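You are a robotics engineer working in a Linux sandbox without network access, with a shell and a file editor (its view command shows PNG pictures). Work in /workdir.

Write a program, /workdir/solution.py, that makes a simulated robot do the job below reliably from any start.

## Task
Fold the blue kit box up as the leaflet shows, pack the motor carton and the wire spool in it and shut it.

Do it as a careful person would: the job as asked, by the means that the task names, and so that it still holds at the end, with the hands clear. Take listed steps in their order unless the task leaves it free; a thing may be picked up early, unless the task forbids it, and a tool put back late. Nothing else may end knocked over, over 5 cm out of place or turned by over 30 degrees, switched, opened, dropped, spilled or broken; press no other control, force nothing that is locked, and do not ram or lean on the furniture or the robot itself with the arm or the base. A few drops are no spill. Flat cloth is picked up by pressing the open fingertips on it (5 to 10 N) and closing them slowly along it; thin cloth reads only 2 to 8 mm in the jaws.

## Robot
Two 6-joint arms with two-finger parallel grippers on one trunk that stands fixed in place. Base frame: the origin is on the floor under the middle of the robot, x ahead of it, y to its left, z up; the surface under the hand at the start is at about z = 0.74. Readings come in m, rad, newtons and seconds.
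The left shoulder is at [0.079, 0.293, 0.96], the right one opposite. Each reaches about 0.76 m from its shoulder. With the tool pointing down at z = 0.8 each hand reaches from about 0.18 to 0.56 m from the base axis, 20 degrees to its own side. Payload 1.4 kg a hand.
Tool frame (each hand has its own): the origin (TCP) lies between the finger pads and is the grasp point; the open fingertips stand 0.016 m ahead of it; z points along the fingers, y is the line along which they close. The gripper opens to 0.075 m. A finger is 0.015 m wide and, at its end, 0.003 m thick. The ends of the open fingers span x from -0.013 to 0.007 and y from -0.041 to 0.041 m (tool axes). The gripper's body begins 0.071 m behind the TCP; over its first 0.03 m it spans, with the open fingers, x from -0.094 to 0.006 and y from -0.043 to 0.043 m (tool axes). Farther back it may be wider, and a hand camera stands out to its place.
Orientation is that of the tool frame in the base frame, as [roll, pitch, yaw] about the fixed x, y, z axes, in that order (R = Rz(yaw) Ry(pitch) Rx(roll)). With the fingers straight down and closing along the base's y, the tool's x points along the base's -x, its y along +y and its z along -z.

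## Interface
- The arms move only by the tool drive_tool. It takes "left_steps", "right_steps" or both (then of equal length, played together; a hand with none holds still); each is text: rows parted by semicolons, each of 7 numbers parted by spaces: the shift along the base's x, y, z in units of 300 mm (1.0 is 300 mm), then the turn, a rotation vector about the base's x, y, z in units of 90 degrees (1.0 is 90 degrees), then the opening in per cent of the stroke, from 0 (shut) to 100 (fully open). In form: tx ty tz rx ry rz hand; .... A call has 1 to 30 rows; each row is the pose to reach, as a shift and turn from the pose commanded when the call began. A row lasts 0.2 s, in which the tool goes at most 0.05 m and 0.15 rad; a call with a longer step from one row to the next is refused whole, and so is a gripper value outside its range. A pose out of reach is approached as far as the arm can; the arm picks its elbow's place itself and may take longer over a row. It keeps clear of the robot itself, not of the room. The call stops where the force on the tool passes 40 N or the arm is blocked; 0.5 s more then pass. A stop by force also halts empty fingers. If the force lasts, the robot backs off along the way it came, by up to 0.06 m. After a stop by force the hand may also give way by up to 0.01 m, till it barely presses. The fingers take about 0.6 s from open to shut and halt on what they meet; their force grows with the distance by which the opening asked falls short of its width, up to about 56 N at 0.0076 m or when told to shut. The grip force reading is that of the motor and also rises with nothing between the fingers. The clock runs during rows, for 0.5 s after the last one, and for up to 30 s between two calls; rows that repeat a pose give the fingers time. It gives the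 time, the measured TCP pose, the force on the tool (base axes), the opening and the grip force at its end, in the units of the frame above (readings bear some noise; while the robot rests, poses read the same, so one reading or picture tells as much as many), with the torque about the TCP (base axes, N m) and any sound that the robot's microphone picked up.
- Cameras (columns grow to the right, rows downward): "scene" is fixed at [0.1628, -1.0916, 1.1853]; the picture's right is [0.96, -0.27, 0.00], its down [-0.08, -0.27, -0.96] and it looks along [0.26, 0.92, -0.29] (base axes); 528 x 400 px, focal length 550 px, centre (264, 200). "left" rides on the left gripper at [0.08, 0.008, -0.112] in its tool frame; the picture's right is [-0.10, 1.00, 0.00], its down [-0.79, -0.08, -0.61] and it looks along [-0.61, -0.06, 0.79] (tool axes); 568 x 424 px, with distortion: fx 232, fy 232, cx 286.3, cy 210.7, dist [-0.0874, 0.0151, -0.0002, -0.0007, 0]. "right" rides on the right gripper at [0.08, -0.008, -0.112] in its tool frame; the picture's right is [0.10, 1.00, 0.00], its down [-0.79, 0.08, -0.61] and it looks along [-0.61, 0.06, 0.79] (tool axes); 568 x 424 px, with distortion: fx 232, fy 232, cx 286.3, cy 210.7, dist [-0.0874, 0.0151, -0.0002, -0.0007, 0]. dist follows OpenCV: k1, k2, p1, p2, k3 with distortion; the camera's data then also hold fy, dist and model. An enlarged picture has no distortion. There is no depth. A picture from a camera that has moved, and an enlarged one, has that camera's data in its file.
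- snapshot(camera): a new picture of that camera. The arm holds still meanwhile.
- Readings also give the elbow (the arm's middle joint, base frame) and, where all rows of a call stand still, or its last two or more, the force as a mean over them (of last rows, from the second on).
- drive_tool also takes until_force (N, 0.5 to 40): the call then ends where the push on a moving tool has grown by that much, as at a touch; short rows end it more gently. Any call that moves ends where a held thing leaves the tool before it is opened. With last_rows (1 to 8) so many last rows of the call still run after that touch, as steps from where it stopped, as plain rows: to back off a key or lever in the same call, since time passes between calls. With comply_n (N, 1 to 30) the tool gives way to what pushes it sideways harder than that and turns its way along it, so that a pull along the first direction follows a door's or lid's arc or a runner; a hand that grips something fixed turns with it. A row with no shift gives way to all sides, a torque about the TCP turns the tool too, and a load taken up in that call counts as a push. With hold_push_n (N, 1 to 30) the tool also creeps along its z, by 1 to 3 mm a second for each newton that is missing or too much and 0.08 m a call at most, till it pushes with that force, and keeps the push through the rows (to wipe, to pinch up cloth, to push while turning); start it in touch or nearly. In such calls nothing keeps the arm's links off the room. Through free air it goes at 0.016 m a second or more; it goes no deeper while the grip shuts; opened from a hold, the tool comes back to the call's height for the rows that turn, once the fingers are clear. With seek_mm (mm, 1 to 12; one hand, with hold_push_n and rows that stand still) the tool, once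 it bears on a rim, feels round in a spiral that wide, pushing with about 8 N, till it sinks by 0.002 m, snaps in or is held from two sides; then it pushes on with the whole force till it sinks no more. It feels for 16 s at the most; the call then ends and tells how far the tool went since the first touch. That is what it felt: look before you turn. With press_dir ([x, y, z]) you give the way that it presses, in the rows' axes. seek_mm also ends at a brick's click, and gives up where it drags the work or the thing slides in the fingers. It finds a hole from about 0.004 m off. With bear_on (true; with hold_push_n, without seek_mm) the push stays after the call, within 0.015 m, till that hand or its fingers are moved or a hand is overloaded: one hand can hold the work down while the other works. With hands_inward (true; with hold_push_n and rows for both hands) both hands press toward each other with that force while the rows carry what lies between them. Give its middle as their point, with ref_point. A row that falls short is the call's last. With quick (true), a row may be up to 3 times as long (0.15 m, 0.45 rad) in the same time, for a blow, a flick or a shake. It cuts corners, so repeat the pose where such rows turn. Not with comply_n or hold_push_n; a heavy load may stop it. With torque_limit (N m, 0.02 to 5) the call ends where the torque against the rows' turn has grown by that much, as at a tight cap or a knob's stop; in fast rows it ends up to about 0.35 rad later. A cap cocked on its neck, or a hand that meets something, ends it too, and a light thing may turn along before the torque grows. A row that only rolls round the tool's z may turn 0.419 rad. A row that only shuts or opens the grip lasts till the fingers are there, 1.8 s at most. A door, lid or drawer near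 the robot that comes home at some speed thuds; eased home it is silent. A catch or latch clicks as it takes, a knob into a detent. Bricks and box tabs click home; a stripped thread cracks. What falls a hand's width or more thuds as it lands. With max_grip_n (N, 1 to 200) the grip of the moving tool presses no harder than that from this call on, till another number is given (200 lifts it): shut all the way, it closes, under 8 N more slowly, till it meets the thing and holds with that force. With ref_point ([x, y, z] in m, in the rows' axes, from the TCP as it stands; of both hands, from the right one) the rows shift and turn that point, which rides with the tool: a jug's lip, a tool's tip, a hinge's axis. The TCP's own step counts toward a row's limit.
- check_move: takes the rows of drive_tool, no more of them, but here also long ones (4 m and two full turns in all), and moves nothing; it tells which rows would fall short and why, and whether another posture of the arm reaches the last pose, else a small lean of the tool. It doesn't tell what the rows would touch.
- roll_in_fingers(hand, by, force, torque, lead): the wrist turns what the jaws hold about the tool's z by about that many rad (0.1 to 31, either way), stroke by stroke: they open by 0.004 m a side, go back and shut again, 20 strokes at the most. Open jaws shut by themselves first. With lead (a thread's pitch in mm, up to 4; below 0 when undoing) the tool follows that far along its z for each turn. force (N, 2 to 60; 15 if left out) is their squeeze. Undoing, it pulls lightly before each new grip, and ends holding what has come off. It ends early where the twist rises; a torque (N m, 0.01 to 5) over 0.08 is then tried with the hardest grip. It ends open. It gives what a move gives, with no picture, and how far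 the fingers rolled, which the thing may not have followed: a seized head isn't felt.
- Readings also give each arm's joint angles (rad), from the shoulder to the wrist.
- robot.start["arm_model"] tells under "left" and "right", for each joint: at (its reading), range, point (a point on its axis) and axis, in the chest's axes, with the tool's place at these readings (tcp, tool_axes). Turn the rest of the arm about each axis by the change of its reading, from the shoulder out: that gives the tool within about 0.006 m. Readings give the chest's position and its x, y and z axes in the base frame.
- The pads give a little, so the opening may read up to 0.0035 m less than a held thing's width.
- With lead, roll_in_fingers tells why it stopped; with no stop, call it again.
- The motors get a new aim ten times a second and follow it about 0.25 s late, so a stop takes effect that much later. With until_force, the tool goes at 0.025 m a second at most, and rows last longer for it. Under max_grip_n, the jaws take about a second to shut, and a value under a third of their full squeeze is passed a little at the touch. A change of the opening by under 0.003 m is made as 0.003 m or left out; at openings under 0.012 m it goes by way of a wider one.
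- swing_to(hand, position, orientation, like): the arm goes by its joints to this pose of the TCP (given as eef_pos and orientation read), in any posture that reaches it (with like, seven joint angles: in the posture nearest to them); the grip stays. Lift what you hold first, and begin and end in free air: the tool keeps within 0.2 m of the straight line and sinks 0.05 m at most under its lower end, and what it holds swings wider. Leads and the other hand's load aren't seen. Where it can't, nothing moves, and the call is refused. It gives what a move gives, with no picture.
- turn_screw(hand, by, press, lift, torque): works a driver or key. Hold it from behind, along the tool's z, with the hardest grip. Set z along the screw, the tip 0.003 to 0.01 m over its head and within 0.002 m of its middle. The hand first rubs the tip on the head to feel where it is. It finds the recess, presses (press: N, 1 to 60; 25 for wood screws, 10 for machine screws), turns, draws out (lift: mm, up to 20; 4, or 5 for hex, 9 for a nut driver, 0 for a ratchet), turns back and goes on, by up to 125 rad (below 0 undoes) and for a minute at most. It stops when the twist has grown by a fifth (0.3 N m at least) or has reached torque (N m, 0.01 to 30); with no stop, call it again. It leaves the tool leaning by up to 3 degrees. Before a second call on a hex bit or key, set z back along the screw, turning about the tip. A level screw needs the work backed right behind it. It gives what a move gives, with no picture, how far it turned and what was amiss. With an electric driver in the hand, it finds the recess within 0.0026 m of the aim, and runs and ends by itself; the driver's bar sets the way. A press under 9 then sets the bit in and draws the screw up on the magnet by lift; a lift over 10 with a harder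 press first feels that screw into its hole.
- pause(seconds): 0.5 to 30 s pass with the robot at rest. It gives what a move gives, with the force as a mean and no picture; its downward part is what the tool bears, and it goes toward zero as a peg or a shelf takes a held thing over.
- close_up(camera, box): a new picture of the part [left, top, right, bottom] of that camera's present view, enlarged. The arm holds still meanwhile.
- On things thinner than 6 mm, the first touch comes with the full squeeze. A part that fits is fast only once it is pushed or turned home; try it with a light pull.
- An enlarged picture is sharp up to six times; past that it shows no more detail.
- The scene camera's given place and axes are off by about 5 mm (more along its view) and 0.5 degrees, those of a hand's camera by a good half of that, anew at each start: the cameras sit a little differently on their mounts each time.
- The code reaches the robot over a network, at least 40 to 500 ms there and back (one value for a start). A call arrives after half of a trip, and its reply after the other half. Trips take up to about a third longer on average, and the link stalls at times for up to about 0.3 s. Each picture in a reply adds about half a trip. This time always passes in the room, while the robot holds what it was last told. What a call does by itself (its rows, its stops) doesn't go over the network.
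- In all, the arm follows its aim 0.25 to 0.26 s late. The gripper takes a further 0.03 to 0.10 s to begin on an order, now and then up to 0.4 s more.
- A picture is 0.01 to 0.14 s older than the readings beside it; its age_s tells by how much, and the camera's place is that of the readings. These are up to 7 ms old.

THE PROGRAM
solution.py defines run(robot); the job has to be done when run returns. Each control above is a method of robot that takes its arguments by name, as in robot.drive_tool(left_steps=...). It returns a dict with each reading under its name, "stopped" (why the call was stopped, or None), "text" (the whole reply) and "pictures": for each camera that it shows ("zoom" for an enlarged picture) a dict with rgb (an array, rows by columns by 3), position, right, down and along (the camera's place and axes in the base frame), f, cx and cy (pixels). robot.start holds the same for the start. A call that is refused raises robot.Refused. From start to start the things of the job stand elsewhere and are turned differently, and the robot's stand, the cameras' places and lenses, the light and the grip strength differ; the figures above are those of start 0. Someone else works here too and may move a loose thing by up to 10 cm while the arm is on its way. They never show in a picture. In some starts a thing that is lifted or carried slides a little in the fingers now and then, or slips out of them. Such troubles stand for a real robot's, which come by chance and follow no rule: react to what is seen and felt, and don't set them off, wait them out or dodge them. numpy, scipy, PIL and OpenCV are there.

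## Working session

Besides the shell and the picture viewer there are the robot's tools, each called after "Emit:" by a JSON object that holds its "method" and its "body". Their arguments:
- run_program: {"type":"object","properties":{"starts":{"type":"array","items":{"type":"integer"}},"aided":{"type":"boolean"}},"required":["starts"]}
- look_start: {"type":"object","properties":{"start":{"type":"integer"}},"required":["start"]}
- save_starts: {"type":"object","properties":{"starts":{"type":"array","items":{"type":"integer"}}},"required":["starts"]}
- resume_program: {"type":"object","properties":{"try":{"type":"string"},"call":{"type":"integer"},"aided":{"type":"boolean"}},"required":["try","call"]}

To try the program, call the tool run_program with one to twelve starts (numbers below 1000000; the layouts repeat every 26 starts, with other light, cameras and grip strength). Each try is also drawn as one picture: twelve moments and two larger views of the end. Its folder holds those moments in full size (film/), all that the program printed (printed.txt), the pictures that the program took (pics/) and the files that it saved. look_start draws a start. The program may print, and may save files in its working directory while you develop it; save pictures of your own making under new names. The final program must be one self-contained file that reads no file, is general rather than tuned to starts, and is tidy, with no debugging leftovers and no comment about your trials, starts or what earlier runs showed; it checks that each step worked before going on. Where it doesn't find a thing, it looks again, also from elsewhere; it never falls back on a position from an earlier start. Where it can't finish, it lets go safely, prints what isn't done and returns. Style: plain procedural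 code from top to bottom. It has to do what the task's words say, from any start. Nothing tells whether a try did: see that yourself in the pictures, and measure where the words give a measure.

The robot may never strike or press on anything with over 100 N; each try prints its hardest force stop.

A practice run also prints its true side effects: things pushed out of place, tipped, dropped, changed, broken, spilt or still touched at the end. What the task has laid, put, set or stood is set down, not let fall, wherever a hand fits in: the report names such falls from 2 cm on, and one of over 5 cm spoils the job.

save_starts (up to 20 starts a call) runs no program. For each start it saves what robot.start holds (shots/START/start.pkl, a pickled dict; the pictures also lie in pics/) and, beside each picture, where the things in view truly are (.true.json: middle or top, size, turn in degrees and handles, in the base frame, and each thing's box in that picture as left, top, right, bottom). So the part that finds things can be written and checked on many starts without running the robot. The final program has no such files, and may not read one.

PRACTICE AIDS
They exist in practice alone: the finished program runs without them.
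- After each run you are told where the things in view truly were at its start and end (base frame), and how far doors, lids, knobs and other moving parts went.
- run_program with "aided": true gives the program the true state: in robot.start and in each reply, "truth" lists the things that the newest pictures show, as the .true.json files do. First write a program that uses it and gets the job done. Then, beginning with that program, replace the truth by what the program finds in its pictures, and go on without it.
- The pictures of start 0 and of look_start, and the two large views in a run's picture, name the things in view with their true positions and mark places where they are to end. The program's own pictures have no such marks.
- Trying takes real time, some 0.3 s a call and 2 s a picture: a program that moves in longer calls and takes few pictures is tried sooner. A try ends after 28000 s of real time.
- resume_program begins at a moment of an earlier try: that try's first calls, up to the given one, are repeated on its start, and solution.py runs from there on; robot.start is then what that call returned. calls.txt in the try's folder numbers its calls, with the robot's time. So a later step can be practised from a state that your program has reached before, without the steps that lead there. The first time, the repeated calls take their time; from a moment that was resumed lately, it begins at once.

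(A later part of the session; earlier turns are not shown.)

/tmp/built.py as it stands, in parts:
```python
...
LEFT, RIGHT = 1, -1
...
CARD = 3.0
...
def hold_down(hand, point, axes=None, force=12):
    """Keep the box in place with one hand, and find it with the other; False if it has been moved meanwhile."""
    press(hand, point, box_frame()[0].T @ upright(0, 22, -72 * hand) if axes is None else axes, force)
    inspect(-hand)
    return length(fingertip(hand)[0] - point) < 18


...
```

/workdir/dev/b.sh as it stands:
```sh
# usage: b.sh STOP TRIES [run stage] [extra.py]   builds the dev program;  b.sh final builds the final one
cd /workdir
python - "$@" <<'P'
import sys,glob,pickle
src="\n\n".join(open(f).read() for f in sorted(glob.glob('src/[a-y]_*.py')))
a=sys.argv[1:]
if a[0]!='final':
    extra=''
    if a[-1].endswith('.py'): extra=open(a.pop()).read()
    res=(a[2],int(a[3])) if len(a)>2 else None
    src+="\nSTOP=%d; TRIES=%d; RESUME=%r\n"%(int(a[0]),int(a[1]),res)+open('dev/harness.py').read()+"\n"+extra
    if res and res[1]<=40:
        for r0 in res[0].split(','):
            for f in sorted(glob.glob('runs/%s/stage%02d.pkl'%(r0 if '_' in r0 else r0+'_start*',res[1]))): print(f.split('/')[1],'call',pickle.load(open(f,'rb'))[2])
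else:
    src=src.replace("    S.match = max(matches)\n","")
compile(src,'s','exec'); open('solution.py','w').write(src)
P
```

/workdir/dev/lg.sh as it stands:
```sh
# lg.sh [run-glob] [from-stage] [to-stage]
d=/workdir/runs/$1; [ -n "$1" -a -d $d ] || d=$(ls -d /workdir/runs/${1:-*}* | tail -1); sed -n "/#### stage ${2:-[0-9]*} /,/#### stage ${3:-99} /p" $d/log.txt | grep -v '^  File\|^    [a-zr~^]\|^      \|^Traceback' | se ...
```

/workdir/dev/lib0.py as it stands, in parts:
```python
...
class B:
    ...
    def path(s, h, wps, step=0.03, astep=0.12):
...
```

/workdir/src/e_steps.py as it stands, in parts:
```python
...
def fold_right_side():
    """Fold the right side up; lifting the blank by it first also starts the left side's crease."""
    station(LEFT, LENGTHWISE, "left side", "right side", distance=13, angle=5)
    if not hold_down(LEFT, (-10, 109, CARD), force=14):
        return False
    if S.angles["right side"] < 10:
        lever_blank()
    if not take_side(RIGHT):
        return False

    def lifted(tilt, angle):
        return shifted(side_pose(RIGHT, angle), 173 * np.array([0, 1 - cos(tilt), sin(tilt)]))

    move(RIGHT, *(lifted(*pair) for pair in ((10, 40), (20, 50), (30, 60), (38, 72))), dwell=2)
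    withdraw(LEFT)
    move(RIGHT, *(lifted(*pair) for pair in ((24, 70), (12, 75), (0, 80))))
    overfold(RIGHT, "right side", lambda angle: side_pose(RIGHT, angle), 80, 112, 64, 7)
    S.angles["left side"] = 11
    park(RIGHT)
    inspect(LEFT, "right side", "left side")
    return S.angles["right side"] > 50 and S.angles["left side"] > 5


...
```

```bash
cd /workdir && cp -r src dev/src_v2 && python - <<'P'
import sys; sys.path.insert(0,'dev')
s=open('src/e_steps.py').read()
s=s.replace("hold_down(LEFT, (-10, 109, CARD), force=14)","hold_down(LEFT, (-10, 104, CARD), force=14)")
open('src/e_steps.py','w').write(s)
P
sh dev/b.sh 7 3; cat dev/ed.py
```

```text
def edit(path, pairs):
    s=open('/workdir/src/'+path).read()
    for a,b in pairs:
        if isinstance(a,tuple):
            i=s.index(a[0]); j=s.index(a[1],i); s=s[:i]+b+s[j:]
        else:
            assert s.count(a)==1,(a,s.count(a)); s=s.replace(a,b)
    open('/workdir/src/'+path,'w').write(s)
```

Emit:
{"method": "run_program", "body": {"starts": [2005,1032,1025,1026,1033,3,9,6], "aided": true}}

```text
start 2005: the program ran to its end; ended at 413 s after 258 calls; force stops 0; side effects: none; picture: runs/103_start2005/film.png
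truly, at the start (base frame, m): blue kit box middle [0.382, -0.135, 0.741], turned -82.0 degrees; motor carton middle [0.416, 0.169, 0.754], turned -121.0 degrees; blue kit box inside top [0.384, -0.135, 0.743], turned -82.0 degrees; wire spool middle [0.396, -0.321, 0.753], turned -82.0 degrees; blue kit box right side middle [0.398, -0.242, 0.741], turned to 0.0 degrees (shut 90.0, open 0.0); blue kit box right front ear middle [0.299, -0.257, 0.741], turned to -0.0 degrees (shut 90.0, open 0.0); blue kit box left front ear middle [0.267, -0.043, 0.741], turned to -0.0 degrees (shut 90.0, open 0.0); blue kit box left side middle [0.367, -0.028, 0.741], turned to 0.0 degrees (shut 90.0, open 0.0); blue kit box right back ear middle [0.495, -0.228, 0.741], turned to 0.0 degrees (shut 90.0, open 0.0); blue kit box front wall middle [0.285, -0.149, 0.741], turned to -0.0 degrees (shut 90.0, open 0.0); blue kit box wall top middle [0.26, -0.153, 0.741], turned to -0.0 degrees (shut 90.0, open 0.0); blue kit box inner wall middle [0.236, -0.157, 0.741], turned to 0.0 degrees (shut 90.0, open 0.0); blue kit box back wall middle [0.48, -0.121, 0.741], turned to -0.0 degrees (shut 90.0, open 0.0); blue kit box left back ear middle [0.463, -0.014, 0.741], turned to 0.0 degrees (shut 90.0, open 0.0); blue kit box right lid wing middle [0.589, -0.204, 0.741], turned to 0.0 degrees (shut 90.0, open 0.0); blue kit box lid middle [0.572, -0.108, 0.741], turned to 0.0 degrees (shut 90.0, open 0.0)
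truly, at the end (base frame, m): blue kit box middle [0.406, -0.01, 0.741], turned -95.0 degrees; motor carton middle [0.455, 0.399, 0.754], turned -163.0 degrees; blue kit box inside top [0.408, -0.01, 0.743], turned -95.0 degrees; wire spool middle [0.455, -0.375, 0.753], turned -87.0 degrees; blue kit box right front ear middle [0.298, -0.098, 0.76], turned to 0.1 degrees (shut 90.0, open 0.0); blue kit box right side middle [0.398, -0.107, 0.76], turned to 60.0 degrees (shut 90.0, open 0.0); blue kit box front wall middle [0.308, -0.002, 0.742], turned to 0.8 degrees (shut 90.0, open 0.0); blue kit box wall top middle [0.283, 0.0, 0.742], turned to -0.0 degrees (shut 90.0, open 0.0); blue kit box inner wall middle [0.259, 0.002, 0.742], turned to -0.0 degrees (shut 90.0, open 0.0); blue kit box right back ear middle [0.496, -0.114, 0.76], turned to 0.1 degrees (shut 90.0, open 0.0); blue kit box left front ear middle [0.314, 0.096, 0.76], turned to 1.1 degrees (shut 90.0, open 0.0); blue kit box back wall middle [0.504, -0.018, 0.742], turned to 0.0 degrees (shut 90.0, open 0.0); blue kit box left side middle [0.414, 0.088, 0.76], turned to 58.0 degrees (shut 90.0, open 0.0); blue kit box left back ear middle [0.511, 0.08, 0.76], turned to 0.2 degrees (shut 90.0, open 0.0); blue kit box right lid wing middle [0.592, -0.123, 0.742], turned to 0.1 degrees (shut 90.0, open 0.0); blue kit box lid middle [0.597, -0.025, 0.742], turned to -0.0 degrees (shut 90.0, open 0.0)
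truly, parts that move: blue kit box right side turns from 90 (shut) to 0 (open) degrees: 0 at the start, -0.1 to 106.9 on the way, 60 at the end; blue kit box right front ear turns from 90 (shut) to 0 (open) degrees: -0 at the start, -0 to 0.5 on the way, 0.1 at the end; blue kit box left front ear turns from 90 (shut) to 0 (open) degrees: -0 at the start, -0 to 1.4 on the way, 1.1 at the end; blue kit box left side turns from 90 (shut) to 0 (open) degrees: 0 at the start, -0.3 to 103.6 on the way, 58 at the end; blue kit box right back ear turns from 90 (shut) to 0 (open) degrees: 0 at the start, 0 to 0.3 on the way, 0.1 at the end; blue kit box front wall turns from 90 (shut) to 0 (open) degrees: -0 at the start, -0 to 1.5 on the way, 0.8 at the end; blue kit box wall top turns from 90 (shut) to 0 (open) degrees: -0 at the start, -0 to -0 on the way, -0 at the end; blue kit box inner wall turns from 90 (shut) to 0 (open) degrees: 0 at the start, 0 to 0 on the way, -0 at the end
end 7 calls 258 retries []

start 1032: the program ran to its end; ended at 270 s after 166 calls; force stops 0; side effects: none; picture: runs/103_start1032/film.png
truly, at the start (base frame, m): blue kit box middle [0.424, -0.037, 0.741], turned -91.0 degrees; motor carton middle [0.402, 0.312, 0.754], turned -134.0 degrees; blue kit box inside top [0.426, -0.037, 0.743], turned -91.0 degrees; wire spool middle [0.358, -0.221, 0.753], turned -91.0 degrees; blue kit box right front ear middle [0.321, -0.142, 0.741], turned to -0.0 degrees (shut 90.0, open 0.0); blue kit box left front ear middle [0.326, 0.074, 0.741], turned to -0.0 degrees (shut 90.0, open 0.0); blue kit box wall top middle [0.301, -0.034, 0.741], turned to -0.0 degrees (shut 90.0, open 0.0); blue kit box inner wall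 middle [0.276, -0.033, 0.741], turned to 0.0 degrees (shut 90.0, open 0.0); blue kit box front wall middle [0.326, -0.034, 0.741], turned to -0.0 degrees (shut 90.0, open 0.0); blue kit box right side middle [0.421, -0.145, 0.741], turned to 0.0 degrees (shut 90.0, open 0.0); blue kit box left side middle [0.427, 0.072, 0.741], turned to 0.0 degrees (shut 90.0, open 0.0); blue kit box right back ear middle [0.519, -0.147, 0.741], turned to 0.0 degrees (shut 90.0, open 0.0); blue kit box back wall middle [0.522, -0.039, 0.741], turned to -0.0 degrees (shut 90.0, open 0.0); blue kit box left back ear middle [0.524, 0.069, 0.741], turned to 0.0 degrees (shut 90.0, open 0.0); blue kit box right lid wing middle [0.616, -0.14, 0.741], turned to 0.0 degrees (shut 90.0, open 0.0); blue kit box lid middle [0.615, -0.041, 0.741], turned to 0.0 degrees (shut 90.0, open 0.0)
truly, at the end (base frame, m): blue kit box middle [0.41, -0.008, 0.741], turned -93.0 degrees; motor carton middle [0.464, 0.399, 0.754], turned -167.0 degrees; blue kit box inside top [0.412, -0.008, 0.743], turned -93.0 degrees; wire spool middle [0.45, -0.372, 0.753], turned -117.0 degrees; blue kit box right front ear middle [0.305, -0.101, 0.76], turned to -0.1 degrees (shut 90.0, open 0.0); blue kit box right side middle [0.406, -0.106, 0.76], turned to 59.2 degrees (shut 90.0, open 0.0); blue kit box front wall middle [0.312, -0.004, 0.742], turned to 0.9 degrees (shut 90.0, open 0.0); blue kit box wall top middle [0.287, -0.003, 0.742], turned to -0.0 degrees (shut 90.0, open 0.0); blue kit box inner wall middle [0.262, -0.002, 0.743], turned to -0.0 degrees (shut 90.0, open 0.0); blue kit box right back ear middle [0.503, -0.11, 0.76], turned to -0.2 degrees (shut 90.0, open 0.0); blue kit box left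 front ear middle [0.314, 0.093, 0.76], turned to 1.1 degrees (shut 90.0, open 0.0); blue kit box back wall middle [0.508, -0.013, 0.742], turned to 0.1 degrees (shut 90.0, open 0.0); blue kit box left side middle [0.414, 0.09, 0.76], turned to 58.6 degrees (shut 90.0, open 0.0); blue kit box left back ear middle [0.512, 0.085, 0.76], turned to 0.1 degrees (shut 90.0, open 0.0); blue kit box right lid wing middle [0.6, -0.115, 0.742], turned to 0.0 degrees (shut 90.0, open 0.0); blue kit box lid middle [0.601, -0.017, 0.742], turned to -0.1 degrees (shut 90.0, open 0.0)
truly, parts that move: blue kit box right front ear turns from 90 (shut) to 0 (open) degrees: -0 at the start, -0.1 to 0.2 on the way, -0.1 at the end; blue kit box left front ear turns from 90 (shut) to 0 (open) degrees: -0 at the start, -0 to 1.3 on the way, 1.1 at the end; blue kit box wall top turns from 90 (shut) to 0 (open) degrees: -0 at the start, -0 to -0 on the way, -0 at the end; blue kit box inner wall turns from 90 (shut) to 0 (open) degrees: 0 at the start, 0 to 0 on the way, -0 at the end; blue kit box front wall turns from 90 (shut) to 0 (open) degrees: -0 at the start, -0 to 1.7 on the way, 0.9 at the end; blue kit box right side turns from 90 (shut) to 0 (open) degrees: 0 at the start, -0.1 to 105 on the way, 59.2 at the end; blue kit box left side turns from 90 (shut) to 0 (open) degrees: 0 at the start, -0.1 to 104.3 on the way, 58.6 at the end; blue kit box right back ear turns from 90 (shut) to 0 (open) degrees: 0 at the start, -0.2 to 0 on the way, -0.2 at the end
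end 7 calls 166 retries []

start 1025: the program ran to its end; ended at 271 s after 179 calls; force stops 0; side effects: none; picture: runs/103_start1025/film.png
truly, at the start (base frame, m): blue kit box middle [0.44, 0.001, 0.741], turned -66.0 degrees; motor carton middle [0.39, 0.308, 0.754], turned 150.0 degrees; blue kit box inside top [0.441, 0.002, 0.743], turned -66.0 degrees; wire spool middle [0.384, -0.223, 0.753], turned -76.0 degrees; blue kit box left front ear middle [0.305, 0.06, 0.741], turned to -0.0 degrees (shut 90.0, open 0.0); blue kit box left side middle [0.397, 0.1, 0.741], turned to 0.0 degrees (shut 90.0, open 0.0); blue kit box front wall middle [0.35, -0.038, 0.741], turned to -0.0 degrees (shut 90.0, open 0.0); blue kit box wall top middle [0.327, -0.048, 0.741], turned to -0.0 degrees (shut 90.0, open 0.0); blue kit box left back ear middle [0.486, 0.139, 0.741], turned to 0.0 degrees (shut 90.0, open 0.0); blue kit box inner wall middle [0.305, -0.058, 0.741], turned to 0.0 degrees (shut 90.0, open 0.0); blue kit box back wall middle [0.53, 0.04, 0.741], turned to -0.0 degrees (shut 90.0, open 0.0); blue kit box right front ear middle [0.391, -0.138, 0.741], turned to -0.0 degrees (shut 90.0, open 0.0); blue kit box left lid wing middle [0.578, 0.169, 0.741], turned to 0.0 degrees (shut 90.0, open 0.0); blue kit box right side middle [0.483, -0.098, 0.741], turned to 0.0 degrees (shut 90.0, open 0.0); blue kit box lid middle [0.615, 0.078, 0.741], turned to 0.0 degrees (shut 90.0, open 0.0); blue kit box right back ear middle [0.572, -0.059, 0.741], turned to 0.0 degrees (shut 90.0, open 0.0)
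truly, at the end (base frame, m): blue kit box middle [0.412, -0.004, 0.741], turned -87.0 degrees; motor carton middle [0.46, 0.402, 0.754], turned -165.0 degrees; blue kit box inside top [0.414, -0.003, 0.743], turned -87.0 degrees; wire spool middle [0.456, -0.368, 0.753], turned -100.0 degrees; blue kit box right front ear middle [0.317, -0.106, 0.76], turned to -0.1 degrees (shut 90.0, open 0.0); blue kit box right side middle [0.417, -0.101, 0.76], turned to 59.0 degrees (shut 90.0, open 0.0); blue kit box front wall middle [0.314, -0.009, 0.742], turned to 0.9 degrees (shut 90.0, open 0.0); blue kit box wall top middle [0.289, -0.01, 0.742], turned to -0.0 degrees (shut 90.0, open 0.0); blue kit box inner wall middle [0.265, -0.011, 0.743], turned to -0.0 degrees (shut 90.0, open 0.0); blue kit box right back ear middle [0.515, -0.096, 0.76], turned to -0.1 degrees (shut 90.0, open 0.0); blue kit box left front ear middle [0.307, 0.088, 0.76], turned to 1.1 degrees (shut 90.0, open 0.0); blue kit box left side middle [0.407, 0.094, 0.76], turned to 58.6 degrees (shut 90.0, open 0.0); blue kit box back wall middle [0.51, 0.002, 0.742], turned to 0.0 degrees (shut 90.0, open 0.0); blue kit box left back ear middle [0.505, 0.099, 0.76], turned to 0.1 degrees (shut 90.0, open 0.0); blue kit box right lid wing middle [0.611, -0.092, 0.742], turned to 0.0 degrees (shut 90.0, open 0.0); blue kit box lid middle [0.603, 0.006, 0.742], turned to -0.0 degrees (shut 90.0, open 0.0)
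truly, parts that move: blue kit box left front ear turns from 90 (shut) to 0 (open) degrees: -0 at the start, -0 to 1.4 on the way, 1.1 at the end; blue kit box left side turns from 90 (shut) to 0 (open) degrees: 0 at the start, -0.1 to 104.5 on the way, 58.6 at the end; blue kit box front wall turns from 90 (shut) to 0 (open) degrees: -0 at the start, -0 to 1.5 on the way, 0.9 at the end; blue kit box wall top turns from 90 (shut) to 0 (open) degrees: -0 at the start, -0 to -0 on the way, -0 at the end; blue kit box left back ear turns from 90 (shut) to 0 (open) degrees: 0 at the start, 0 to 0.1 on the way, 0.1 at the end; blue kit box inner wall turns from 90 (shut) to 0 (open) degrees: 0 at the start, 0 to 0 on the way, -0 at the end; blue kit box back wall turns from 90 (shut) to 0 (open) degrees: -0 at the start, -0.3 to 10.3 on the way, 0 at the end; blue kit box right front ear turns from 90 (shut) to 0 (open) degrees: -0 at the start, -0.1 to 0.3 on the way, -0.1 at the end
end 7 calls 179 retries []

start 1026: the program ran to its end; ended at 256 s after 180 calls; force stops 0; side effects: none; picture: runs/103_start1026/film.png
truly, at the start (base frame, m): blue kit box middle [0.394, 0.087, 0.741], turned -88.0 degrees; motor carton middle [0.342, 0.335, 0.754], turned 145.0 degrees; blue kit box inside top [0.395, 0.087, 0.743], turned -88.0 degrees; wire spool middle [0.338, -0.214, 0.753], turned -71.0 degrees; blue kit box right front ear middle [0.297, -0.025, 0.741], turned to -0.0 degrees (shut 90.0, open 0.0); blue kit box right side middle [0.397, -0.021, 0.741], turned to 0.0 degrees (shut 90.0, open 0.0); blue kit box front wall middle [0.295, 0.083, 0.741], turned to -0.0 degrees (shut 90.0, open 0.0); blue kit box wall top middle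 [0.271, 0.083, 0.741], turned to -0.0 degrees (shut 90.0, open 0.0); blue kit box inner wall middle [0.246, 0.082, 0.741], turned to 0.0 degrees (shut 90.0, open 0.0); blue kit box right back ear middle [0.495, -0.018, 0.741], turned to 0.0 degrees (shut 90.0, open 0.0); blue kit box back wall middle [0.492, 0.09, 0.741], turned to -0.0 degrees (shut 90.0, open 0.0); blue kit box left front ear middle [0.29, 0.191, 0.741], turned to -0.0 degrees (shut 90.0, open 0.0); blue kit box right lid wing middle [0.591, -0.005, 0.741], turned to 0.0 degrees (shut 90.0, open 0.0); blue kit box left side middle [0.39, 0.195, 0.741], turned to 0.0 degrees (shut 90.0, open 0.0); blue kit box lid middle [0.585, 0.093, 0.741], turned to 0.0 degrees (shut 90.0, open 0.0); blue kit box left back ear middle [0.488, 0.198, 0.741], turned to 0.0 degrees (shut 90.0, open 0.0)
truly, at the end (base frame, m): blue kit box middle [0.401, -0.001, 0.741], turned -89.0 degrees; motor carton middle [0.457, 0.398, 0.754], turned -166.0 degrees; blue kit box inside top [0.402, -0.001, 0.743], turned -89.0 degrees; wire spool middle [0.442, -0.375, 0.753], turned -95.0 degrees; blue kit box right front ear middle [0.301, -0.098, 0.76], turned to 0.1 degrees (shut 90.0, open 0.0); blue kit box right side middle [0.402, -0.098, 0.761], turned to 62.1 degrees (shut 90.0, open 0.0); blue kit box front wall middle [0.302, -0.002, 0.742], turned to 0.6 degrees (shut 90.0, open 0.0); blue kit box wall top middle [0.278, -0.002, 0.742], turned to -0.0 degrees (shut 90.0, open 0.0); blue kit box inner wall middle [0.253, -0.002, 0.742], turned to -0.0 degrees (shut 90.0, open 0.0); blue kit box right back ear middle [0.499, -0.097, 0.76], turned to -0.1 degrees (shut 90.0, open 0.0); blue kit box left front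 ear middle [0.3, 0.096, 0.76], turned to 0.7 degrees (shut 90.0, open 0.0); blue kit box left side middle [0.4, 0.097, 0.76], turned to 58.6 degrees (shut 90.0, open 0.0); blue kit box back wall middle [0.499, 0.0, 0.742], turned to 0.0 degrees (shut 90.0, open 0.0); blue kit box left back ear middle [0.497, 0.097, 0.76], turned to 0.1 degrees (shut 90.0, open 0.0); blue kit box right lid wing middle [0.596, -0.098, 0.742], turned to -0.0 degrees (shut 90.0, open 0.0); blue kit box lid middle [0.592, 0.001, 0.742], turned to 0.0 degrees (shut 90.0, open 0.0)
truly, parts that move: blue kit box right front ear turns from 90 (shut) to 0 (open) degrees: -0 at the start, -0 to 0.2 on the way, 0.1 at the end; blue kit box right side turns from 90 (shut) to 0 (open) degrees: 0 at the start, -0.1 to 109.8 on the way, 62.1 at the end; blue kit box front wall turns from 90 (shut) to 0 (open) degrees: -0 at the start, -0 to 0.8 on the way, 0.6 at the end; blue kit box wall top turns from 90 (shut) to 0 (open) degrees: -0 at the start, -0 to -0 on the way, -0 at the end; blue kit box inner wall turns from 90 (shut) to 0 (open) degrees: 0 at the start, 0 to 0 on the way, -0 at the end; blue kit box right back ear turns from 90 (shut) to 0 (open) degrees: 0 at the start, -0.1 to 0 on the way, -0.1 at the end; blue kit box back wall turns from 90 (shut) to 0 (open) degrees: -0 at the start, -0.1 to 9.8 on the way, 0 at the end; blue kit box left front ear turns from 90 (shut) to 0 (open) degrees: -0 at the start, -0 to 0.8 on the way, 0.7 at the end
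end 7 calls 180 retries []

start 1033: the program ran to its end; ended at 330 s after 222 calls; force stops 0; side effects: none; picture: runs/103_start1033/film.png
truly, at the start (base frame, m): blue kit box middle [0.454, -0.094, 0.741], turned -104.0 degrees; motor carton middle [0.405, 0.159, 0.754], turned -85.0 degrees; blue kit box inside top [0.455, -0.094, 0.743], turned -104.0 degrees; wire spool middle [0.427, -0.369, 0.753], turned -79.0 degrees; blue kit box right front ear middle [0.33, -0.174, 0.741], turned to -0.0 degrees (shut 90.0, open 0.0); blue kit box right side middle [0.427, -0.198, 0.741], turned to 0.0 degrees (shut 90.0, open 0.0); blue kit box right back ear middle [0.522, -0.222, 0.741], turned to 0.0 degrees (shut 90.0, open 0.0); blue kit box front wall middle [0.358, -0.069, 0.741], turned to -0.0 degrees (shut 90.0, open 0.0); blue kit box wall top middle [0.334, -0.063, 0.741], turned to -0.0 degrees (shut 90.0, open 0.0); blue kit box inner wall middle [0.311, -0.057, 0.741], turned to 0.0 degrees (shut 90.0, open 0.0); blue kit box back wall middle [0.549, -0.118, 0.741], turned to -0.0 degrees (shut 90.0, open 0.0); blue kit box right lid wing middle [0.618, -0.236, 0.741], turned to 0.0 degrees (shut 90.0, open 0.0); blue kit box left front ear middle [0.383, 0.036, 0.741], turned to -0.0 degrees (shut 90.0, open 0.0); blue kit box left side middle [0.48, 0.011, 0.741], turned to 0.0 degrees (shut 90.0, open 0.0); blue kit box lid middle [0.639, -0.141, 0.741], turned to 0.0 degrees (shut 90.0, open 0.0); blue kit box left back ear middle [0.575, -0.013, 0.741], turned to 0.0 degrees (shut 90.0, open 0.0)
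truly, at the end (base frame, m): blue kit box middle [0.396, -0.005, 0.741], turned -92.0 degrees; motor carton middle [0.442, 0.406, 0.754], turned 15.0 degrees; blue kit box inside top [0.397, -0.005, 0.743], turned -92.0 degrees; wire spool middle [0.427, -0.369, 0.753], turned -79.0 degrees; blue kit box right front ear middle [0.292, -0.099, 0.76], turned to -0.1 degrees (shut 90.0, open 0.0); blue kit box right side middle [0.393, -0.102, 0.76], turned to 60.8 degrees (shut 90.0, open 0.0); blue kit box front wall middle [0.297, -0.002, 0.742], turned to 0.8 degrees (shut 90.0, open 0.0); blue kit box wall top middle [0.272, -0.001, 0.742], turned to -0.0 degrees (shut 90.0, open 0.0); blue kit box inner wall middle [0.248, -0.001, 0.743], turned to -0.0 degrees (shut 90.0, open 0.0); blue kit box right back ear middle [0.49, -0.105, 0.76], turned to -0.1 degrees (shut 90.0, open 0.0); blue kit box left front ear middle [0.298, 0.095, 0.76], turned to 1.1 degrees (shut 90.0, open 0.0); blue kit box back wall middle [0.494, -0.008, 0.742], turned to 0.0 degrees (shut 90.0, open 0.0); blue kit box left side middle [0.398, 0.093, 0.76], turned to 58.3 degrees (shut 90.0, open 0.0); blue kit box left back ear middle [0.496, 0.09, 0.76], turned to 0.3 degrees (shut 90.0, open 0.0); blue kit box right lid wing middle [0.587, -0.109, 0.742], turned to 0.0 degrees (shut 90.0, open 0.0); blue kit box lid middle [0.587, -0.011, 0.742], turned to -0.1 degrees (shut 90.0, open 0.0)
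truly, parts that move: blue kit box right front ear turns from 90 (shut) to 0 (open) degrees: -0 at the start, -0.1 to 0.3 on the way, -0.1 at the end; blue kit box right side turns from 90 (shut) to 0 (open) degrees: 0 at the start, -0.1 to 107.6 on the way, 60.8 at the end; blue kit box right back ear turns from 90 (shut) to 0 (open) degrees: 0 at the start, -0.1 to 0.1 on the way, -0.1 at the end; blue kit box front wall turns from 90 (shut) to 0 (open) degrees: -0 at the start, -0 to 1.6 on the way, 0.8 at the end; blue kit box wall top turns from 90 (shut) to 0 (open) degrees: -0 at the start, -0 to -0 on the way, -0 at the end; blue kit box inner wall turns from 90 (shut) to 0 (open) degrees: 0 at the start, 0 to 0 on the way, -0 at the end; blue kit box back wall turns from 90 (shut) to 0 (open) degrees: -0 at the start, -0.8 to 11.9 on the way, 0 at the end; blue kit box right lid wing turns from 90 (shut) to 0 (open) degrees: 0 at the start, 0 to 0 on the way, 0 at the end
end 7 calls 222 retries ['5 x2']

start 3: the program ran to its end; ended at 288 s after 174 calls; force stops 0; side effects: none; picture: runs/103_start3/film.png
truly, at the start (base frame, m): blue kit box middle [0.382, -0.135, 0.741], turned -82.0 degrees; motor carton middle [0.416, 0.169, 0.754], turned -121.0 degrees; blue kit box inside top [0.384, -0.135, 0.743], turned -82.0 degrees; wire spool middle [0.396, -0.321, 0.753], turned -82.0 degrees; blue kit box right front ear middle [0.299, -0.257, 0.741], turned to -0.0 degrees (shut 90.0, open 0.0); blue kit box right side middle [0.398, -0.242, 0.741], turned to 0.0 degrees (shut 90.0, open 0.0); blue kit box right back ear middle [0.495, -0.228, 0.741], turned to 0.0 degrees (shut 90.0, open 0.0); blue kit box front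 wall middle [0.285, -0.149, 0.741], turned to -0.0 degrees (shut 90.0, open 0.0); blue kit box wall top middle [0.26, -0.153, 0.741], turned to -0.0 degrees (shut 90.0, open 0.0); blue kit box inner wall middle [0.236, -0.157, 0.741], turned to 0.0 degrees (shut 90.0, open 0.0); blue kit box back wall middle [0.48, -0.121, 0.741], turned to -0.0 degrees (shut 90.0, open 0.0); blue kit box right lid wing middle [0.589, -0.204, 0.741], turned to 0.0 degrees (shut 90.0, open 0.0); blue kit box left front ear middle [0.267, -0.043, 0.741], turned to -0.0 degrees (shut 90.0, open 0.0); blue kit box left side middle [0.367, -0.028, 0.741], turned to 0.0 degrees (shut 90.0, open 0.0); blue kit box lid middle [0.572, -0.108, 0.741], turned to 0.0 degrees (shut 90.0, open 0.0); blue kit box left back ear middle [0.463, -0.014, 0.741], turned to 0.0 degrees (shut 90.0, open 0.0)
truly, at the end (base frame, m): blue kit box middle [0.403, -0.02, 0.741], turned -88.0 degrees; motor carton middle [0.451, 0.398, 0.754], turned -166.0 degrees; blue kit box inside top [0.405, -0.02, 0.743], turned -88.0 degrees; wire spool middle [0.449, -0.376, 0.753], turned -87.0 degrees; blue kit box right front ear middle [0.306, -0.121, 0.76], turned to 0.1 degrees (shut 90.0, open 0.0); blue kit box right side middle [0.407, -0.118, 0.76], turned to 59.6 degrees (shut 90.0, open 0.0); blue kit box front wall middle [0.305, -0.024, 0.742], turned to 0.8 degrees (shut 90.0, open 0.0); blue kit box wall top middle [0.28, -0.025, 0.742], turned to -0.0 degrees (shut 90.0, open 0.0); blue kit box inner wall middle [0.256, -0.025, 0.742], turned to -0.0 degrees (shut 90.0, open 0.0); blue kit box right back ear middle [0.504, -0.114, 0.76], turned to -0.1 degrees (shut 90.0, open 0.0); blue kit box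 left front ear middle [0.299, 0.073, 0.76], turned to 1.1 degrees (shut 90.0, open 0.0); blue kit box left side middle [0.4, 0.078, 0.76], turned to 58.8 degrees (shut 90.0, open 0.0); blue kit box back wall middle [0.501, -0.017, 0.742], turned to 0.0 degrees (shut 90.0, open 0.0); blue kit box left back ear middle [0.497, 0.081, 0.76], turned to 0.2 degrees (shut 90.0, open 0.0); blue kit box right lid wing middle [0.601, -0.111, 0.742], turned to 0.0 degrees (shut 90.0, open 0.0); blue kit box lid middle [0.594, -0.013, 0.742], turned to -0.0 degrees (shut 90.0, open 0.0)
truly, parts that move: blue kit box right front ear turns from 90 (shut) to 0 (open) degrees: -0 at the start, -0 to 0.4 on the way, 0.1 at the end; blue kit box right side turns from 90 (shut) to 0 (open) degrees: 0 at the start, -0.1 to 105.4 on the way, 59.6 at the end; blue kit box right back ear turns from 90 (shut) to 0 (open) degrees: 0 at the start, -0.1 to 0 on the way, -0.1 at the end; blue kit box front wall turns from 90 (shut) to 0 (open) degrees: -0 at the start, -0 to 1.5 on the way, 0.8 at the end; blue kit box wall top turns from 90 (shut) to 0 (open) degrees: -0 at the start, -0 to -0 on the way, -0 at the end; blue kit box inner wall turns from 90 (shut) to 0 (open) degrees: 0 at the start, 0 to 0 on the way, -0 at the end; blue kit box back wall turns from 90 (shut) to 0 (open) degrees: -0 at the start, -0.4 to 10.4 on the way, 0 at the end; blue kit box right lid wing turns from 90 (shut) to 0 (open) degrees: 0 at the start, 0 to 0 on the way, 0 at the end
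end 7 calls 174 retries []

start 9: the program ran to its end; ended at 257 s after 171 calls; force stops 0; side effects: none; picture: runs/103_start9/film.png
truly, at the start (base frame, m): blue kit box middle [0.446, 0.015, 0.741], turned -114.0 degrees; motor carton middle [0.407, 0.324, 0.754], turned 102.0 degrees; blue kit box inside top [0.447, 0.014, 0.743], turned -114.0 degrees; wire spool middle [0.463, -0.21, 0.753], turned -115.0 degrees; blue kit box left front ear middle [0.399, 0.154, 0.741], turned to -0.0 degrees (shut 90.0, open 0.0); blue kit box inner wall middle [0.311, 0.076, 0.741], turned to 0.0 degrees (shut 90.0, open 0.0); blue kit box wall top middle [0.333, 0.066, 0.741], turned to -0.0 degrees (shut 90.0, open 0.0); blue kit box front wall middle [0.356, 0.055, 0.741], turned to -0.0 degrees (shut 90.0, open 0.0); blue kit box right front ear middle [0.31, -0.042, 0.741], turned to -0.0 degrees (shut 90.0, open 0.0); blue kit box left side middle [0.49, 0.113, 0.741], turned to 0.0 degrees (shut 90.0, open 0.0); blue kit box right side middle [0.401, -0.084, 0.741], turned to 0.0 degrees (shut 90.0, open 0.0); blue kit box left back ear middle [0.579, 0.072, 0.741], turned to 0.0 degrees (shut 90.0, open 0.0); blue kit box back wall middle [0.535, -0.026, 0.741], turned to -0.0 degrees (shut 90.0, open 0.0); blue kit box right back ear middle [0.49, -0.124, 0.741], turned to 0.0 degrees (shut 90.0, open 0.0); blue kit box left lid wing middle [0.663, 0.024, 0.741], turned to 0.0 degrees (shut 90.0, open 0.0); blue kit box lid middle [0.62, -0.065, 0.741], turned to 0.0 degrees (shut 90.0, open 0.0)
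truly, at the end (base frame, m): blue kit box middle [0.398, -0.005, 0.741], turned -96.0 degrees; motor carton middle [0.451, 0.394, 0.754], turned -168.0 degrees; blue kit box inside top [0.399, -0.005, 0.743], turned -96.0 degrees; wire spool middle [0.44, -0.37, 0.753], turned -141.0 degrees; blue kit box right front ear middle [0.288, -0.092, 0.76], turned to -0.1 degrees (shut 90.0, open 0.0); blue kit box right side middle [0.388, -0.102, 0.76], turned to 61.0 degrees (shut 90.0, open 0.0); blue kit box front wall middle [0.3, 0.004, 0.742], turned to 0.8 degrees (shut 90.0, open 0.0); blue kit box wall top middle [0.275, 0.007, 0.742], turned to -0.0 degrees (shut 90.0, open 0.0); blue kit box inner wall middle [0.251, 0.009, 0.743], turned to -0.0 degrees (shut 90.0, open 0.0); blue kit box right back ear middle [0.485, -0.111, 0.76], turned to -0.1 degrees (shut 90.0, open 0.0); blue kit box back wall middle [0.495, -0.014, 0.742], turned to 0.0 degrees (shut 90.0, open 0.0); blue kit box left front ear middle [0.307, 0.101, 0.76], turned to 1.1 degrees (shut 90.0, open 0.0); blue kit box left side middle [0.407, 0.092, 0.76], turned to 59.0 degrees (shut 90.0, open 0.0); blue kit box left back ear middle [0.504, 0.083, 0.76], turned to 0.1 degrees (shut 90.0, open 0.0); blue kit box right lid wing middle [0.581, -0.122, 0.742], turned to 0.0 degrees (shut 90.0, open 0.0); blue kit box lid middle [0.588, -0.023, 0.742], turned to -0.1 degrees (shut 90.0, open 0.0)
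truly, parts that move: blue kit box left front ear turns from 90 (shut) to 0 (open) degrees: -0 at the start, -0 to 1.4 on the way, 1.1 at the end; blue kit box inner wall turns from 90 (shut) to 0 (open) degrees: 0 at the start, 0 to 0 on the way, -0 at the end; blue kit box wall top turns from 90 (shut) to 0 (open) degrees: -0 at the start, -0 to -0 on the way, -0 at the end; blue kit box front wall turns from 90 (shut) to 0 (open) degrees: -0 at the start, -0 to 1.2 on the way, 0.8 at the end; blue kit box right front ear turns from 90 (shut) to 0 (open) degrees: -0 at the start, -0.1 to 0.2 on the way, -0.1 at the end; blue kit box left side turns from 90 (shut) to 0 (open) degrees: 0 at the start, -0.1 to 105.3 on the way, 59 at the end; blue kit box right side turns from 90 (shut) to 0 (open) degrees: 0 at the start, -0.1 to 108 on the way, 61 at the end; blue kit box left back ear turns from 90 (shut) to 0 (open) degrees: 0 at the start, 0 to 0.1 on the way, 0.1 at the end
end 7 calls 171 retries []

start 6: the program ran to its end; ended at 308 s after 192 calls; force stops 0; side effects: none; picture: runs/103_start6/film.png
truly, at the start (base frame, m): blue kit box middle [0.428, 0.018, 0.741], turned -131.0 degrees; motor carton middle [0.409, 0.288, 0.754], turned -87.0 degrees; blue kit box inside top [0.43, 0.017, 0.743], turned -131.0 degrees; wire spool middle [0.449, -0.225, 0.753], turned -73.0 degrees; blue kit box inner wall middle [0.317, 0.114, 0.741], turned to 0.0 degrees (shut 90.0, open 0.0); blue kit box wall top middle [0.335, 0.098, 0.741], turned to -0.0 degrees (shut 90.0, open 0.0); blue kit box front wall middle [0.354, 0.082, 0.741], turned to -0.0 degrees (shut 90.0, open 0.0); blue kit box left front ear middle [0.423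, 0.165, 0.741], turned to -0.0 degrees (shut 90.0, open 0.0); blue kit box right front ear middle [0.282, 0.002, 0.741], turned to -0.0 degrees (shut 90.0, open 0.0); blue kit box left side middle [0.499, 0.1, 0.741], turned to 0.0 degrees (shut 90.0, open 0.0); blue kit box right side middle [0.358, -0.064, 0.741], turned to 0.0 degrees (shut 90.0, open 0.0); blue kit box back wall middle [0.503, -0.046, 0.741], turned to -0.0 degrees (shut 90.0, open 0.0); blue kit box left back ear middle [0.573, 0.036, 0.741], turned to 0.0 degrees (shut 90.0, open 0.0); blue kit box right back ear middle [0.432, -0.128, 0.741], turned to 0.0 degrees (shut 90.0, open 0.0); blue kit box right lid wing middle [0.511, -0.183, 0.741], turned to 0.0 degrees (shut 90.0, open 0.0); blue kit box lid middle [0.573, -0.107, 0.741], turned to 0.0 degrees (shut 90.0, open 0.0)
truly, at the end (base frame, m): blue kit box middle [0.37, 0.001, 0.741], turned -96.0 degrees; motor carton middle [0.444, 0.395, 0.754], turned 14.0 degrees; blue kit box inside top [0.372, 0.001, 0.743], turned -96.0 degrees; wire spool middle [0.417, -0.364, 0.753], turned -93.0 degrees; blue kit box right front ear middle [0.261, -0.086, 0.76], turned to 0.3 degrees (shut 90.0, open 0.0); blue kit box right side middle [0.361, -0.096, 0.76], turned to 59.6 degrees (shut 90.0, open 0.0); blue kit box front wall middle [0.272, 0.011, 0.742], turned to 0.8 degrees (shut 90.0, open 0.0); blue kit box wall top middle [0.248, 0.013, 0.742], turned to -0.0 degrees (shut 90.0, open 0.0); blue kit box inner wall middle [0.223, 0.016, 0.743], turned to -0.0 degrees (shut 90.0, open 0.0); blue kit box right back ear middle [0.458, -0.105, 0.76], turned to 0.1 degrees (shut 90.0, open 0.0); blue kit box back wall middle [0.468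, -0.008, 0.742], turned to 0.0 degrees (shut 90.0, open 0.0); blue kit box left front ear middle [0.28, 0.108, 0.76], turned to 1.1 degrees (shut 90.0, open 0.0); blue kit box left side middle [0.38, 0.098, 0.76], turned to 58.9 degrees (shut 90.0, open 0.0); blue kit box left back ear middle [0.477, 0.089, 0.76], turned to 0.5 degrees (shut 90.0, open 0.0); blue kit box right lid wing middle [0.554, -0.116, 0.742], turned to 0.0 degrees (shut 90.0, open 0.0); blue kit box lid middle [0.56, -0.017, 0.742], turned to -0.0 degrees (shut 90.0, open 0.0)
truly, parts that move: blue kit box inner wall turns from 90 (shut) to 0 (open) degrees: 0 at the start, 0 to 0 on the way, -0 at the end; blue kit box wall top turns from 90 (shut) to 0 (open) degrees: -0 at the start, -0 to -0 on the way, -0 at the end; blue kit box front wall turns from 90 (shut) to 0 (open) degrees: -0 at the start, -0 to 1.5 on the way, 0.8 at the end; blue kit box left front ear turns from 90 (shut) to 0 (open) degrees: -0 at the start, -0 to 1.3 on the way, 1.1 at the end; blue kit box right front ear turns from 90 (shut) to 0 (open) degrees: -0 at the start, -0 to 0.4 on the way, 0.3 at the end; blue kit box left side turns from 90 (shut) to 0 (open) degrees: 0 at the start, -0.1 to 104.9 on the way, 58.9 at the end; blue kit box right side turns from 90 (shut) to 0 (open) degrees: 0 at the start, -0.1 to 105.6 on the way, 59.6 at the end; blue kit box back wall turns from 90 (shut) to 0 (open) degrees: -0 at the start, -0.7 to 11.8 on the way, 0 at the end
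end 7 calls 192 retries []
```

```bash
cd /workdir && cat > dev/s5.sh <<'E'
for d in /workdir/runs/$1_*; do [ -f $d/log.txt ] || continue; s=$(sed -n '/#### stage 5 /,/#### stage 6 /p' $d/log.txt | sed 's/  */ /g'); a=$(echo "$s" | grep LOOK | tail -1 | grep -o 'sL [-0-9/]*'); b=$(echo "$s" | grep ' l -10 10[0-9] 3 ' | cut -d'>' -f2 | cut -d' ' -f2-6| tr '\n' '/'); c=$(echo "$s" | grep ' r -20 -112 52' | grep -o 'box.*'| tr '\n' '/'); e=$(echo "$s" | grep ' r 5 -55 123' | grep -o 'box.*'| tr '\n' '/'); f=$(sed -n '/#### stage 6 /,/#### stage 7 /p' $d/log.txt | grep ' l 5 91 25' | sed 's/  */ /g' | cut -d'>' -f2 | grep -o 'F[-0-9,]*' | tr '\n' ' '); echo "$(basename $d) $a | $b | $c | $e | $f"; done | cut -c1-220
E
sh dev/s5.sh 103; sh dev/lg.sh 103_start1033 5 6 | sed -n '1,60p'
```

```text
103_start1025 sL 18/17 | -15 111 2 F-1,1,17 g0/ | box(0,-1,-0,t3) sL=3 wL=2 / | box(-1,20,-1,t40) sL=36 bk=10 wL=3 sR=27 / | F-1,3,2 F-0,4,3 
103_start1026 sL 17/16 | -15 112 2 F-0,-1,16 g0/ | box(1,-1,-0,t3) sL=3 wL=2 / | box(0,20,-0,t40) sR=29 bk=10 sL=35 wL=3 / | F0,3,1 F-0,4,2 F1,3,1 F1,3,0 
103_start1032 sL 19/18 | -19 110 -0 b-1,2,-4 F-0,0,16/ | box(0,-0,-0,t4) sL=4 wL=2 / | box(-2,19,-1,t41) sR=28 sL=39 bk=11 wL=4 / | F-1,3,3 F0,5,2 F-0,2,0 F2,1,0 
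103_start1033 sL 20/19 | -14 110 3 b-2,-2,-3 F-1,1,18/-13 108 3 b-0,-2,-3 F-3,2,19/ | box(0,-1,-0,t0) /box(0,-1,1,t3) sL=3 wL=2 / | box(-2,18,-1,t41) sR=28 bk=12 sL=40 wL=4 / | F-2,5,3 F1,2,0 
103_start2005 sL 19/18 | -15 110 2 F-2,1,17 g0/ | box(1,-1,-0,t3) sL=3 wL=2 / | box(-1,20,-1,t41) sR=26 sL=38 bk=11 wL=4 / | F1,2,-1 F-0,2,2 
103_start3 sL 18/17 | -14 111 2 F1,1,16 g0/ | box(0,-2,-0,t2) sL=2 / | box(-2,18,-1,t40) sR=28 bk=10 sL=36 wL=3 / | F0,2,1 F-1,2,2 
103_start6 sL 21/19 | -14 110 3 F-2,1,17 g0/ | box(-1,1,0,t7) fr=2 sL=8 wL=2 / | box(-1,20,-1,t41) sL=40 sR=27 bk=12 wL=4 / | F-1,2,1 F0,3,1 F1,2,0 
103_start9 sL 20/18 | -15 110 1 F0,-0,17 g0/ | box(-1,0,0,t4) sL=4 wL=2 / | box(-1,20,-1,t41) sL=38 sR=27 bk=11 wL=4 / | F0,3,2 F-0,4,1 F-0,6,4 F0,6,1 
#### stage 5 fold the right side up call 101 top -0.0 time 135.0 real 80
 102 l travel -76 76 106 > -77 77 108  
LOOK 103 l 300/0.85 ok [416.6 -17. -6.8] err [1. 0.7 0.2] sR 1/-0 sL -5/-0 cpu2.3
 104 l travel -123 305 150 > -130 304 148  
 105 l travel -55 108 78 > -56 110 82  
 106 l -55 108 11 > -55 108 15 F-0,-1,1 g0  
 107 l -55 108 11 > -54 108 11 b-0,0,-3 F0,-0,0 g0  
 108 l -55 108 3 > -58 110 4 b-0,0,-3 F-1,-0,9 g0  
 109 r travel -55 -108 78 > -56 -108 79  
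 110 r -55 -108 11 > -53 -106 14 F2,0,1 g0  
 111 r -55 -108 11 > -55 -108 11 b-2,-1,-2 F-0,0,1 g0  
 112 r -55 -108 3 > -59 -111 3 b-2,-1,-2 F1,0,12 g0  
 113 l -68 113 3 > -65 112 4 b-0,0,-3 F6,-1,9 g0 box(-2,1,1,t0) 
 113 r -60 -103 3 > -60 -106 4 b-2,-1,-2 F0,-5,8 g0 box(-2,1,1,t0) 
 114 l -82 118 3 > -75 118 4 b-0,0,-3 F5,-2,10 g0 box(-9,8,2,t0) 
 114 r -65 -97 3 > -65 -99 4 b-2,-1,-2 F2,-4,10 g0 box(-9,8,2,t0) 
 115 l -86 116 3 > -76 116 4 b-0,0,-3 F5,2,10 g0 box(-9,8,2,t0) 
 115 r -60 -99 3 > -63 -101 3 b-2,-1,-2 F-4,-1,12 g0 box(-9,8,2,t0) 
 116 l -86 116 3 > -76 117 4 b-0,0,-3 F5,1,10 g0 box(-9,8,2,t0) 
 116 r -60 -99 3 > -64 -100 3 b-2,-1,-2 F-2,-2,10 g0 box(-9,8,2,t0) 
 117 l -86 116 3 > -76 117 4 b-0,0,-3 F5,3,10 g0 box(-9,8,2,t0) 
 117 r -60 -99 3 > -63 -101 3 b-2,-1,-2 F-2,1,10 g0 box(-9,8,2,t0) 
 118 l -76 117 74 > -80 119 73 F-2,0,-2 g0 box(-9,8,2,t0) 
 118 r -63 -101 73 > -61 -100 69 F0,0,-0 g0 box(-9,8,2,t0) 
 119 r travel -70 -300 150 > -72 -299 150 box(9,-8,-5,t0) 
 120 l travel -66 85 106 > -67 87 106 box(9,-8,-5,t0) 
LOOK 121 l 298/0.85 ok [408.3 -8.1 -4.7] err [-0.4 -0.4 0.3] sR -1/-0 sL 2/-0 cpu1.8
 122 l travel -10 104 78 > -15 107 80  
 123 l -10 104 11 > -8 106 14 F-1,-0,1 g0  
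 124 l -10 104 11 > -9 106 11 b-2,-2,-3 F0,1,-0 g0  
 125 l -10 104 3 > -14 110 3 b-2,-2,-3 F-1,1,18 g0  
 126 r travel -59 -90 106 > -54 -91 106  
LOOK 127 r 296/0.85 ok [408.4 -6.8 -4.7] err [-0.3 0.9 0.2] cpu0.2
 128 r travel -20 -117 52 > -20 -113 52  
 129 r -20 -107 1 > -18 -109 7 F-2,-1,5 g74  
 130 r -20 -72 3 > -20 -91 5 F0,-4,1 g75  
 131 r -20 -112 52 > -22 -113 49 F1,1,-2 g74  
 132 r -20 -112 97 > -20 -112 93 F-2,-0,-2 g74  
 133 r travel -59 -90 106 > -56 -91 104  
LOOK 134 r 291/0.86 ok [408.3 -7.1 -4.6] err [-0.4 0.7 0.4] cpu0.2
 135 r travel 5 -152 80 > 6 -150 80  
 136 r 5 -139 40 > 5 -140 40 F-2,-1,4 g45  
 137 r 5 -133 20 > 6 -134 23 F-0,-0,2 g45  
 138 r 5 -133 26 > 6 -133 25 F0,1,-1 g45  
 139 r 5 -91 25 > 19 -112 24 F-4,-13,8 g45 box(7,4,4,t0) 
 140 r 5 -91 25 > 27 -105 24 b-11,17,0 F-1,-16,7 g45 box(12,8,6,t0) 
 141 r 5 -91 25 > 26 -105 25 b-14,14,0 F4,-12,3 g45 box(12,8,6,t0) 
 142 r 5 -91 25 > 26 -105 25 b-16,12,0 F2,-10,3 g45 box(12,8,6,t0) 
 143 r 5 -98 9 > 4 -98 10 F0,0,0 g0 box(12,8,6,t0) 
 144 l -15 114 85 > -17 116 81 F1,1,-1 g0 box(12,8,6,t0) 
 145 l travel -103 300 150 > -102 301 151 box(12,8,6,t0) 
 146 r 4 -98 85 > 3 -98 84 F2,0,-4 g0 box(12,8,6,t0) 
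 147 r travel -54 -298 150 > -58 -296 149 box(12,8,6,t0) 
#### again 5 call 147
 148 l travel -73 79 106 > -74 82 109 box(12,8,6,t0) 
LOOK 149 l 299/0.84 ok [421. 1. 1.3] err [0.3 0.7 0.3] sR -1/-0 sL 5/0 cpu1.8
 150 l travel -84 301 150 > -87 299 147  
 151 l travel -55 108 78 > -55 112 79  
 152 l -55 108 11 > -53 110 14 F0,-0,1 g0  
 153 l -55 108 11 > -55 108 11 b-2,-1,-3 F0,0,-0 g0  
```

```bash
cd /workdir && cat dev/vb.py; cat dev/lstat.py
```

```text
# vb.py out run...  replays all looks with the present source
import os; os.environ['OMP_NUM_THREADS']=os.environ['OPENBLAS_NUM_THREADS']='1'
import sys; sys.path.insert(0,'/workdir/dev')
from lk import *
from multiprocessing import Pool
cv2.setNumThreads(1)
def one(job):
    run,(n,keep,h,unknown,o,p,A,path)=job
    global m
    if 'm' not in globals():
        m=load(); mb=m.match_box
        def rec(*a):
            f=mb(*a); m.F.append(f); return f
        m.match_box=rec
    j=setup(m,keep,path); m.F=[]
    if os.environ.get('WORSE'):
        a=j['rgb'].astype('f4'); a=cv2.GaussianBlur(a,(0,0),0.8); j['rgb']=np.clip(a,0,255).astype('u1')
    ok=m.look(h,*unknown,**o); f=max(m.F,key=lambda f:(f.trusted,f.count))
    e=m.S.state[-3:]-p+getattr(m.S,'off',0) if p is not None else np.zeros(3)
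    return run,n,ok,f.count,f.quality,e,{k:m.S.angles[k]-A[k] for k in unknown if k in A},o.get('moved',10),unknown
if __name__=='__main__':
    jobs=[(r,l) for r in sys.argv[2:] for l in looks(r)]
    res=Pool(os.cpu_count()).map(one,jobs,4); pickle.dump(res,open('/tmp/vb_%s.pkl'%sys.argv[1],'wb'))
    for r in sys.argv[2:]:
        x=[a for a in res if a[0]==r]; g=[a for a in x if a[2]]; late=[a for a in g if a[1]>140]
        print(r,len(x),'failed',[(a[1],int(100*a[4])) for a in x if not a[2]][:8],'q %.2f/%.2f'%(np.median([a[4] for a in g]),min(a[4] for a in g)),
              'err %.2f'%np.sqrt(np.mean([a[5][:2]**2 for a in late])) if late else '','big',[(a[1],k,round(v)) for a in g for k,v in a[6].items() if abs(v)>6])
# lstat.py glob...   per stage: looks ok/failed and the large errors
import sys,glob,re,collections
st=collections.OrderedDict()
for g in sys.argv[1:]:
  for d in sorted(glob.glob('runs/%s*'%g)):
    stage=''
    for l in open(d+'/log.txt'):
        if l.startswith('#### stage'): stage=' '.join(l.split(' call')[0].split()[3:])
        if l.startswith('LOOK'):
            s=st.setdefault(stage,[0,0,[]]); ok=' ok ' in l; s[0]+=1; s[1]+=not ok
            if ok and 'err' in l:
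                e=[float(x) for x in re.search(r'err \[(.*?)\]',l).group(1).split()]
                big=['%s%s/%s'%m for m in re.findall(r'(\w+) (-?\d+)/(-?\d+)',l.split('err')[1]) if abs(int(m[1])-int(m[2]))>14 and m[0] not in('top','in')]
                if big or max(abs(e[0]),abs(e[1]))>6.5: s[2].append('%s:%s %s%s'%(d[5:].replace('_start','.'),l.split()[1],','.join(big),' xy%.0f,%.0f'%tuple(e[:2]) if max(abs(e[0]),abs(e[1]))>6.5 else ''))
for k,(n,f,b) in st.items(): print(k,n,'failed',f,'; '.join(b)[:400])
```

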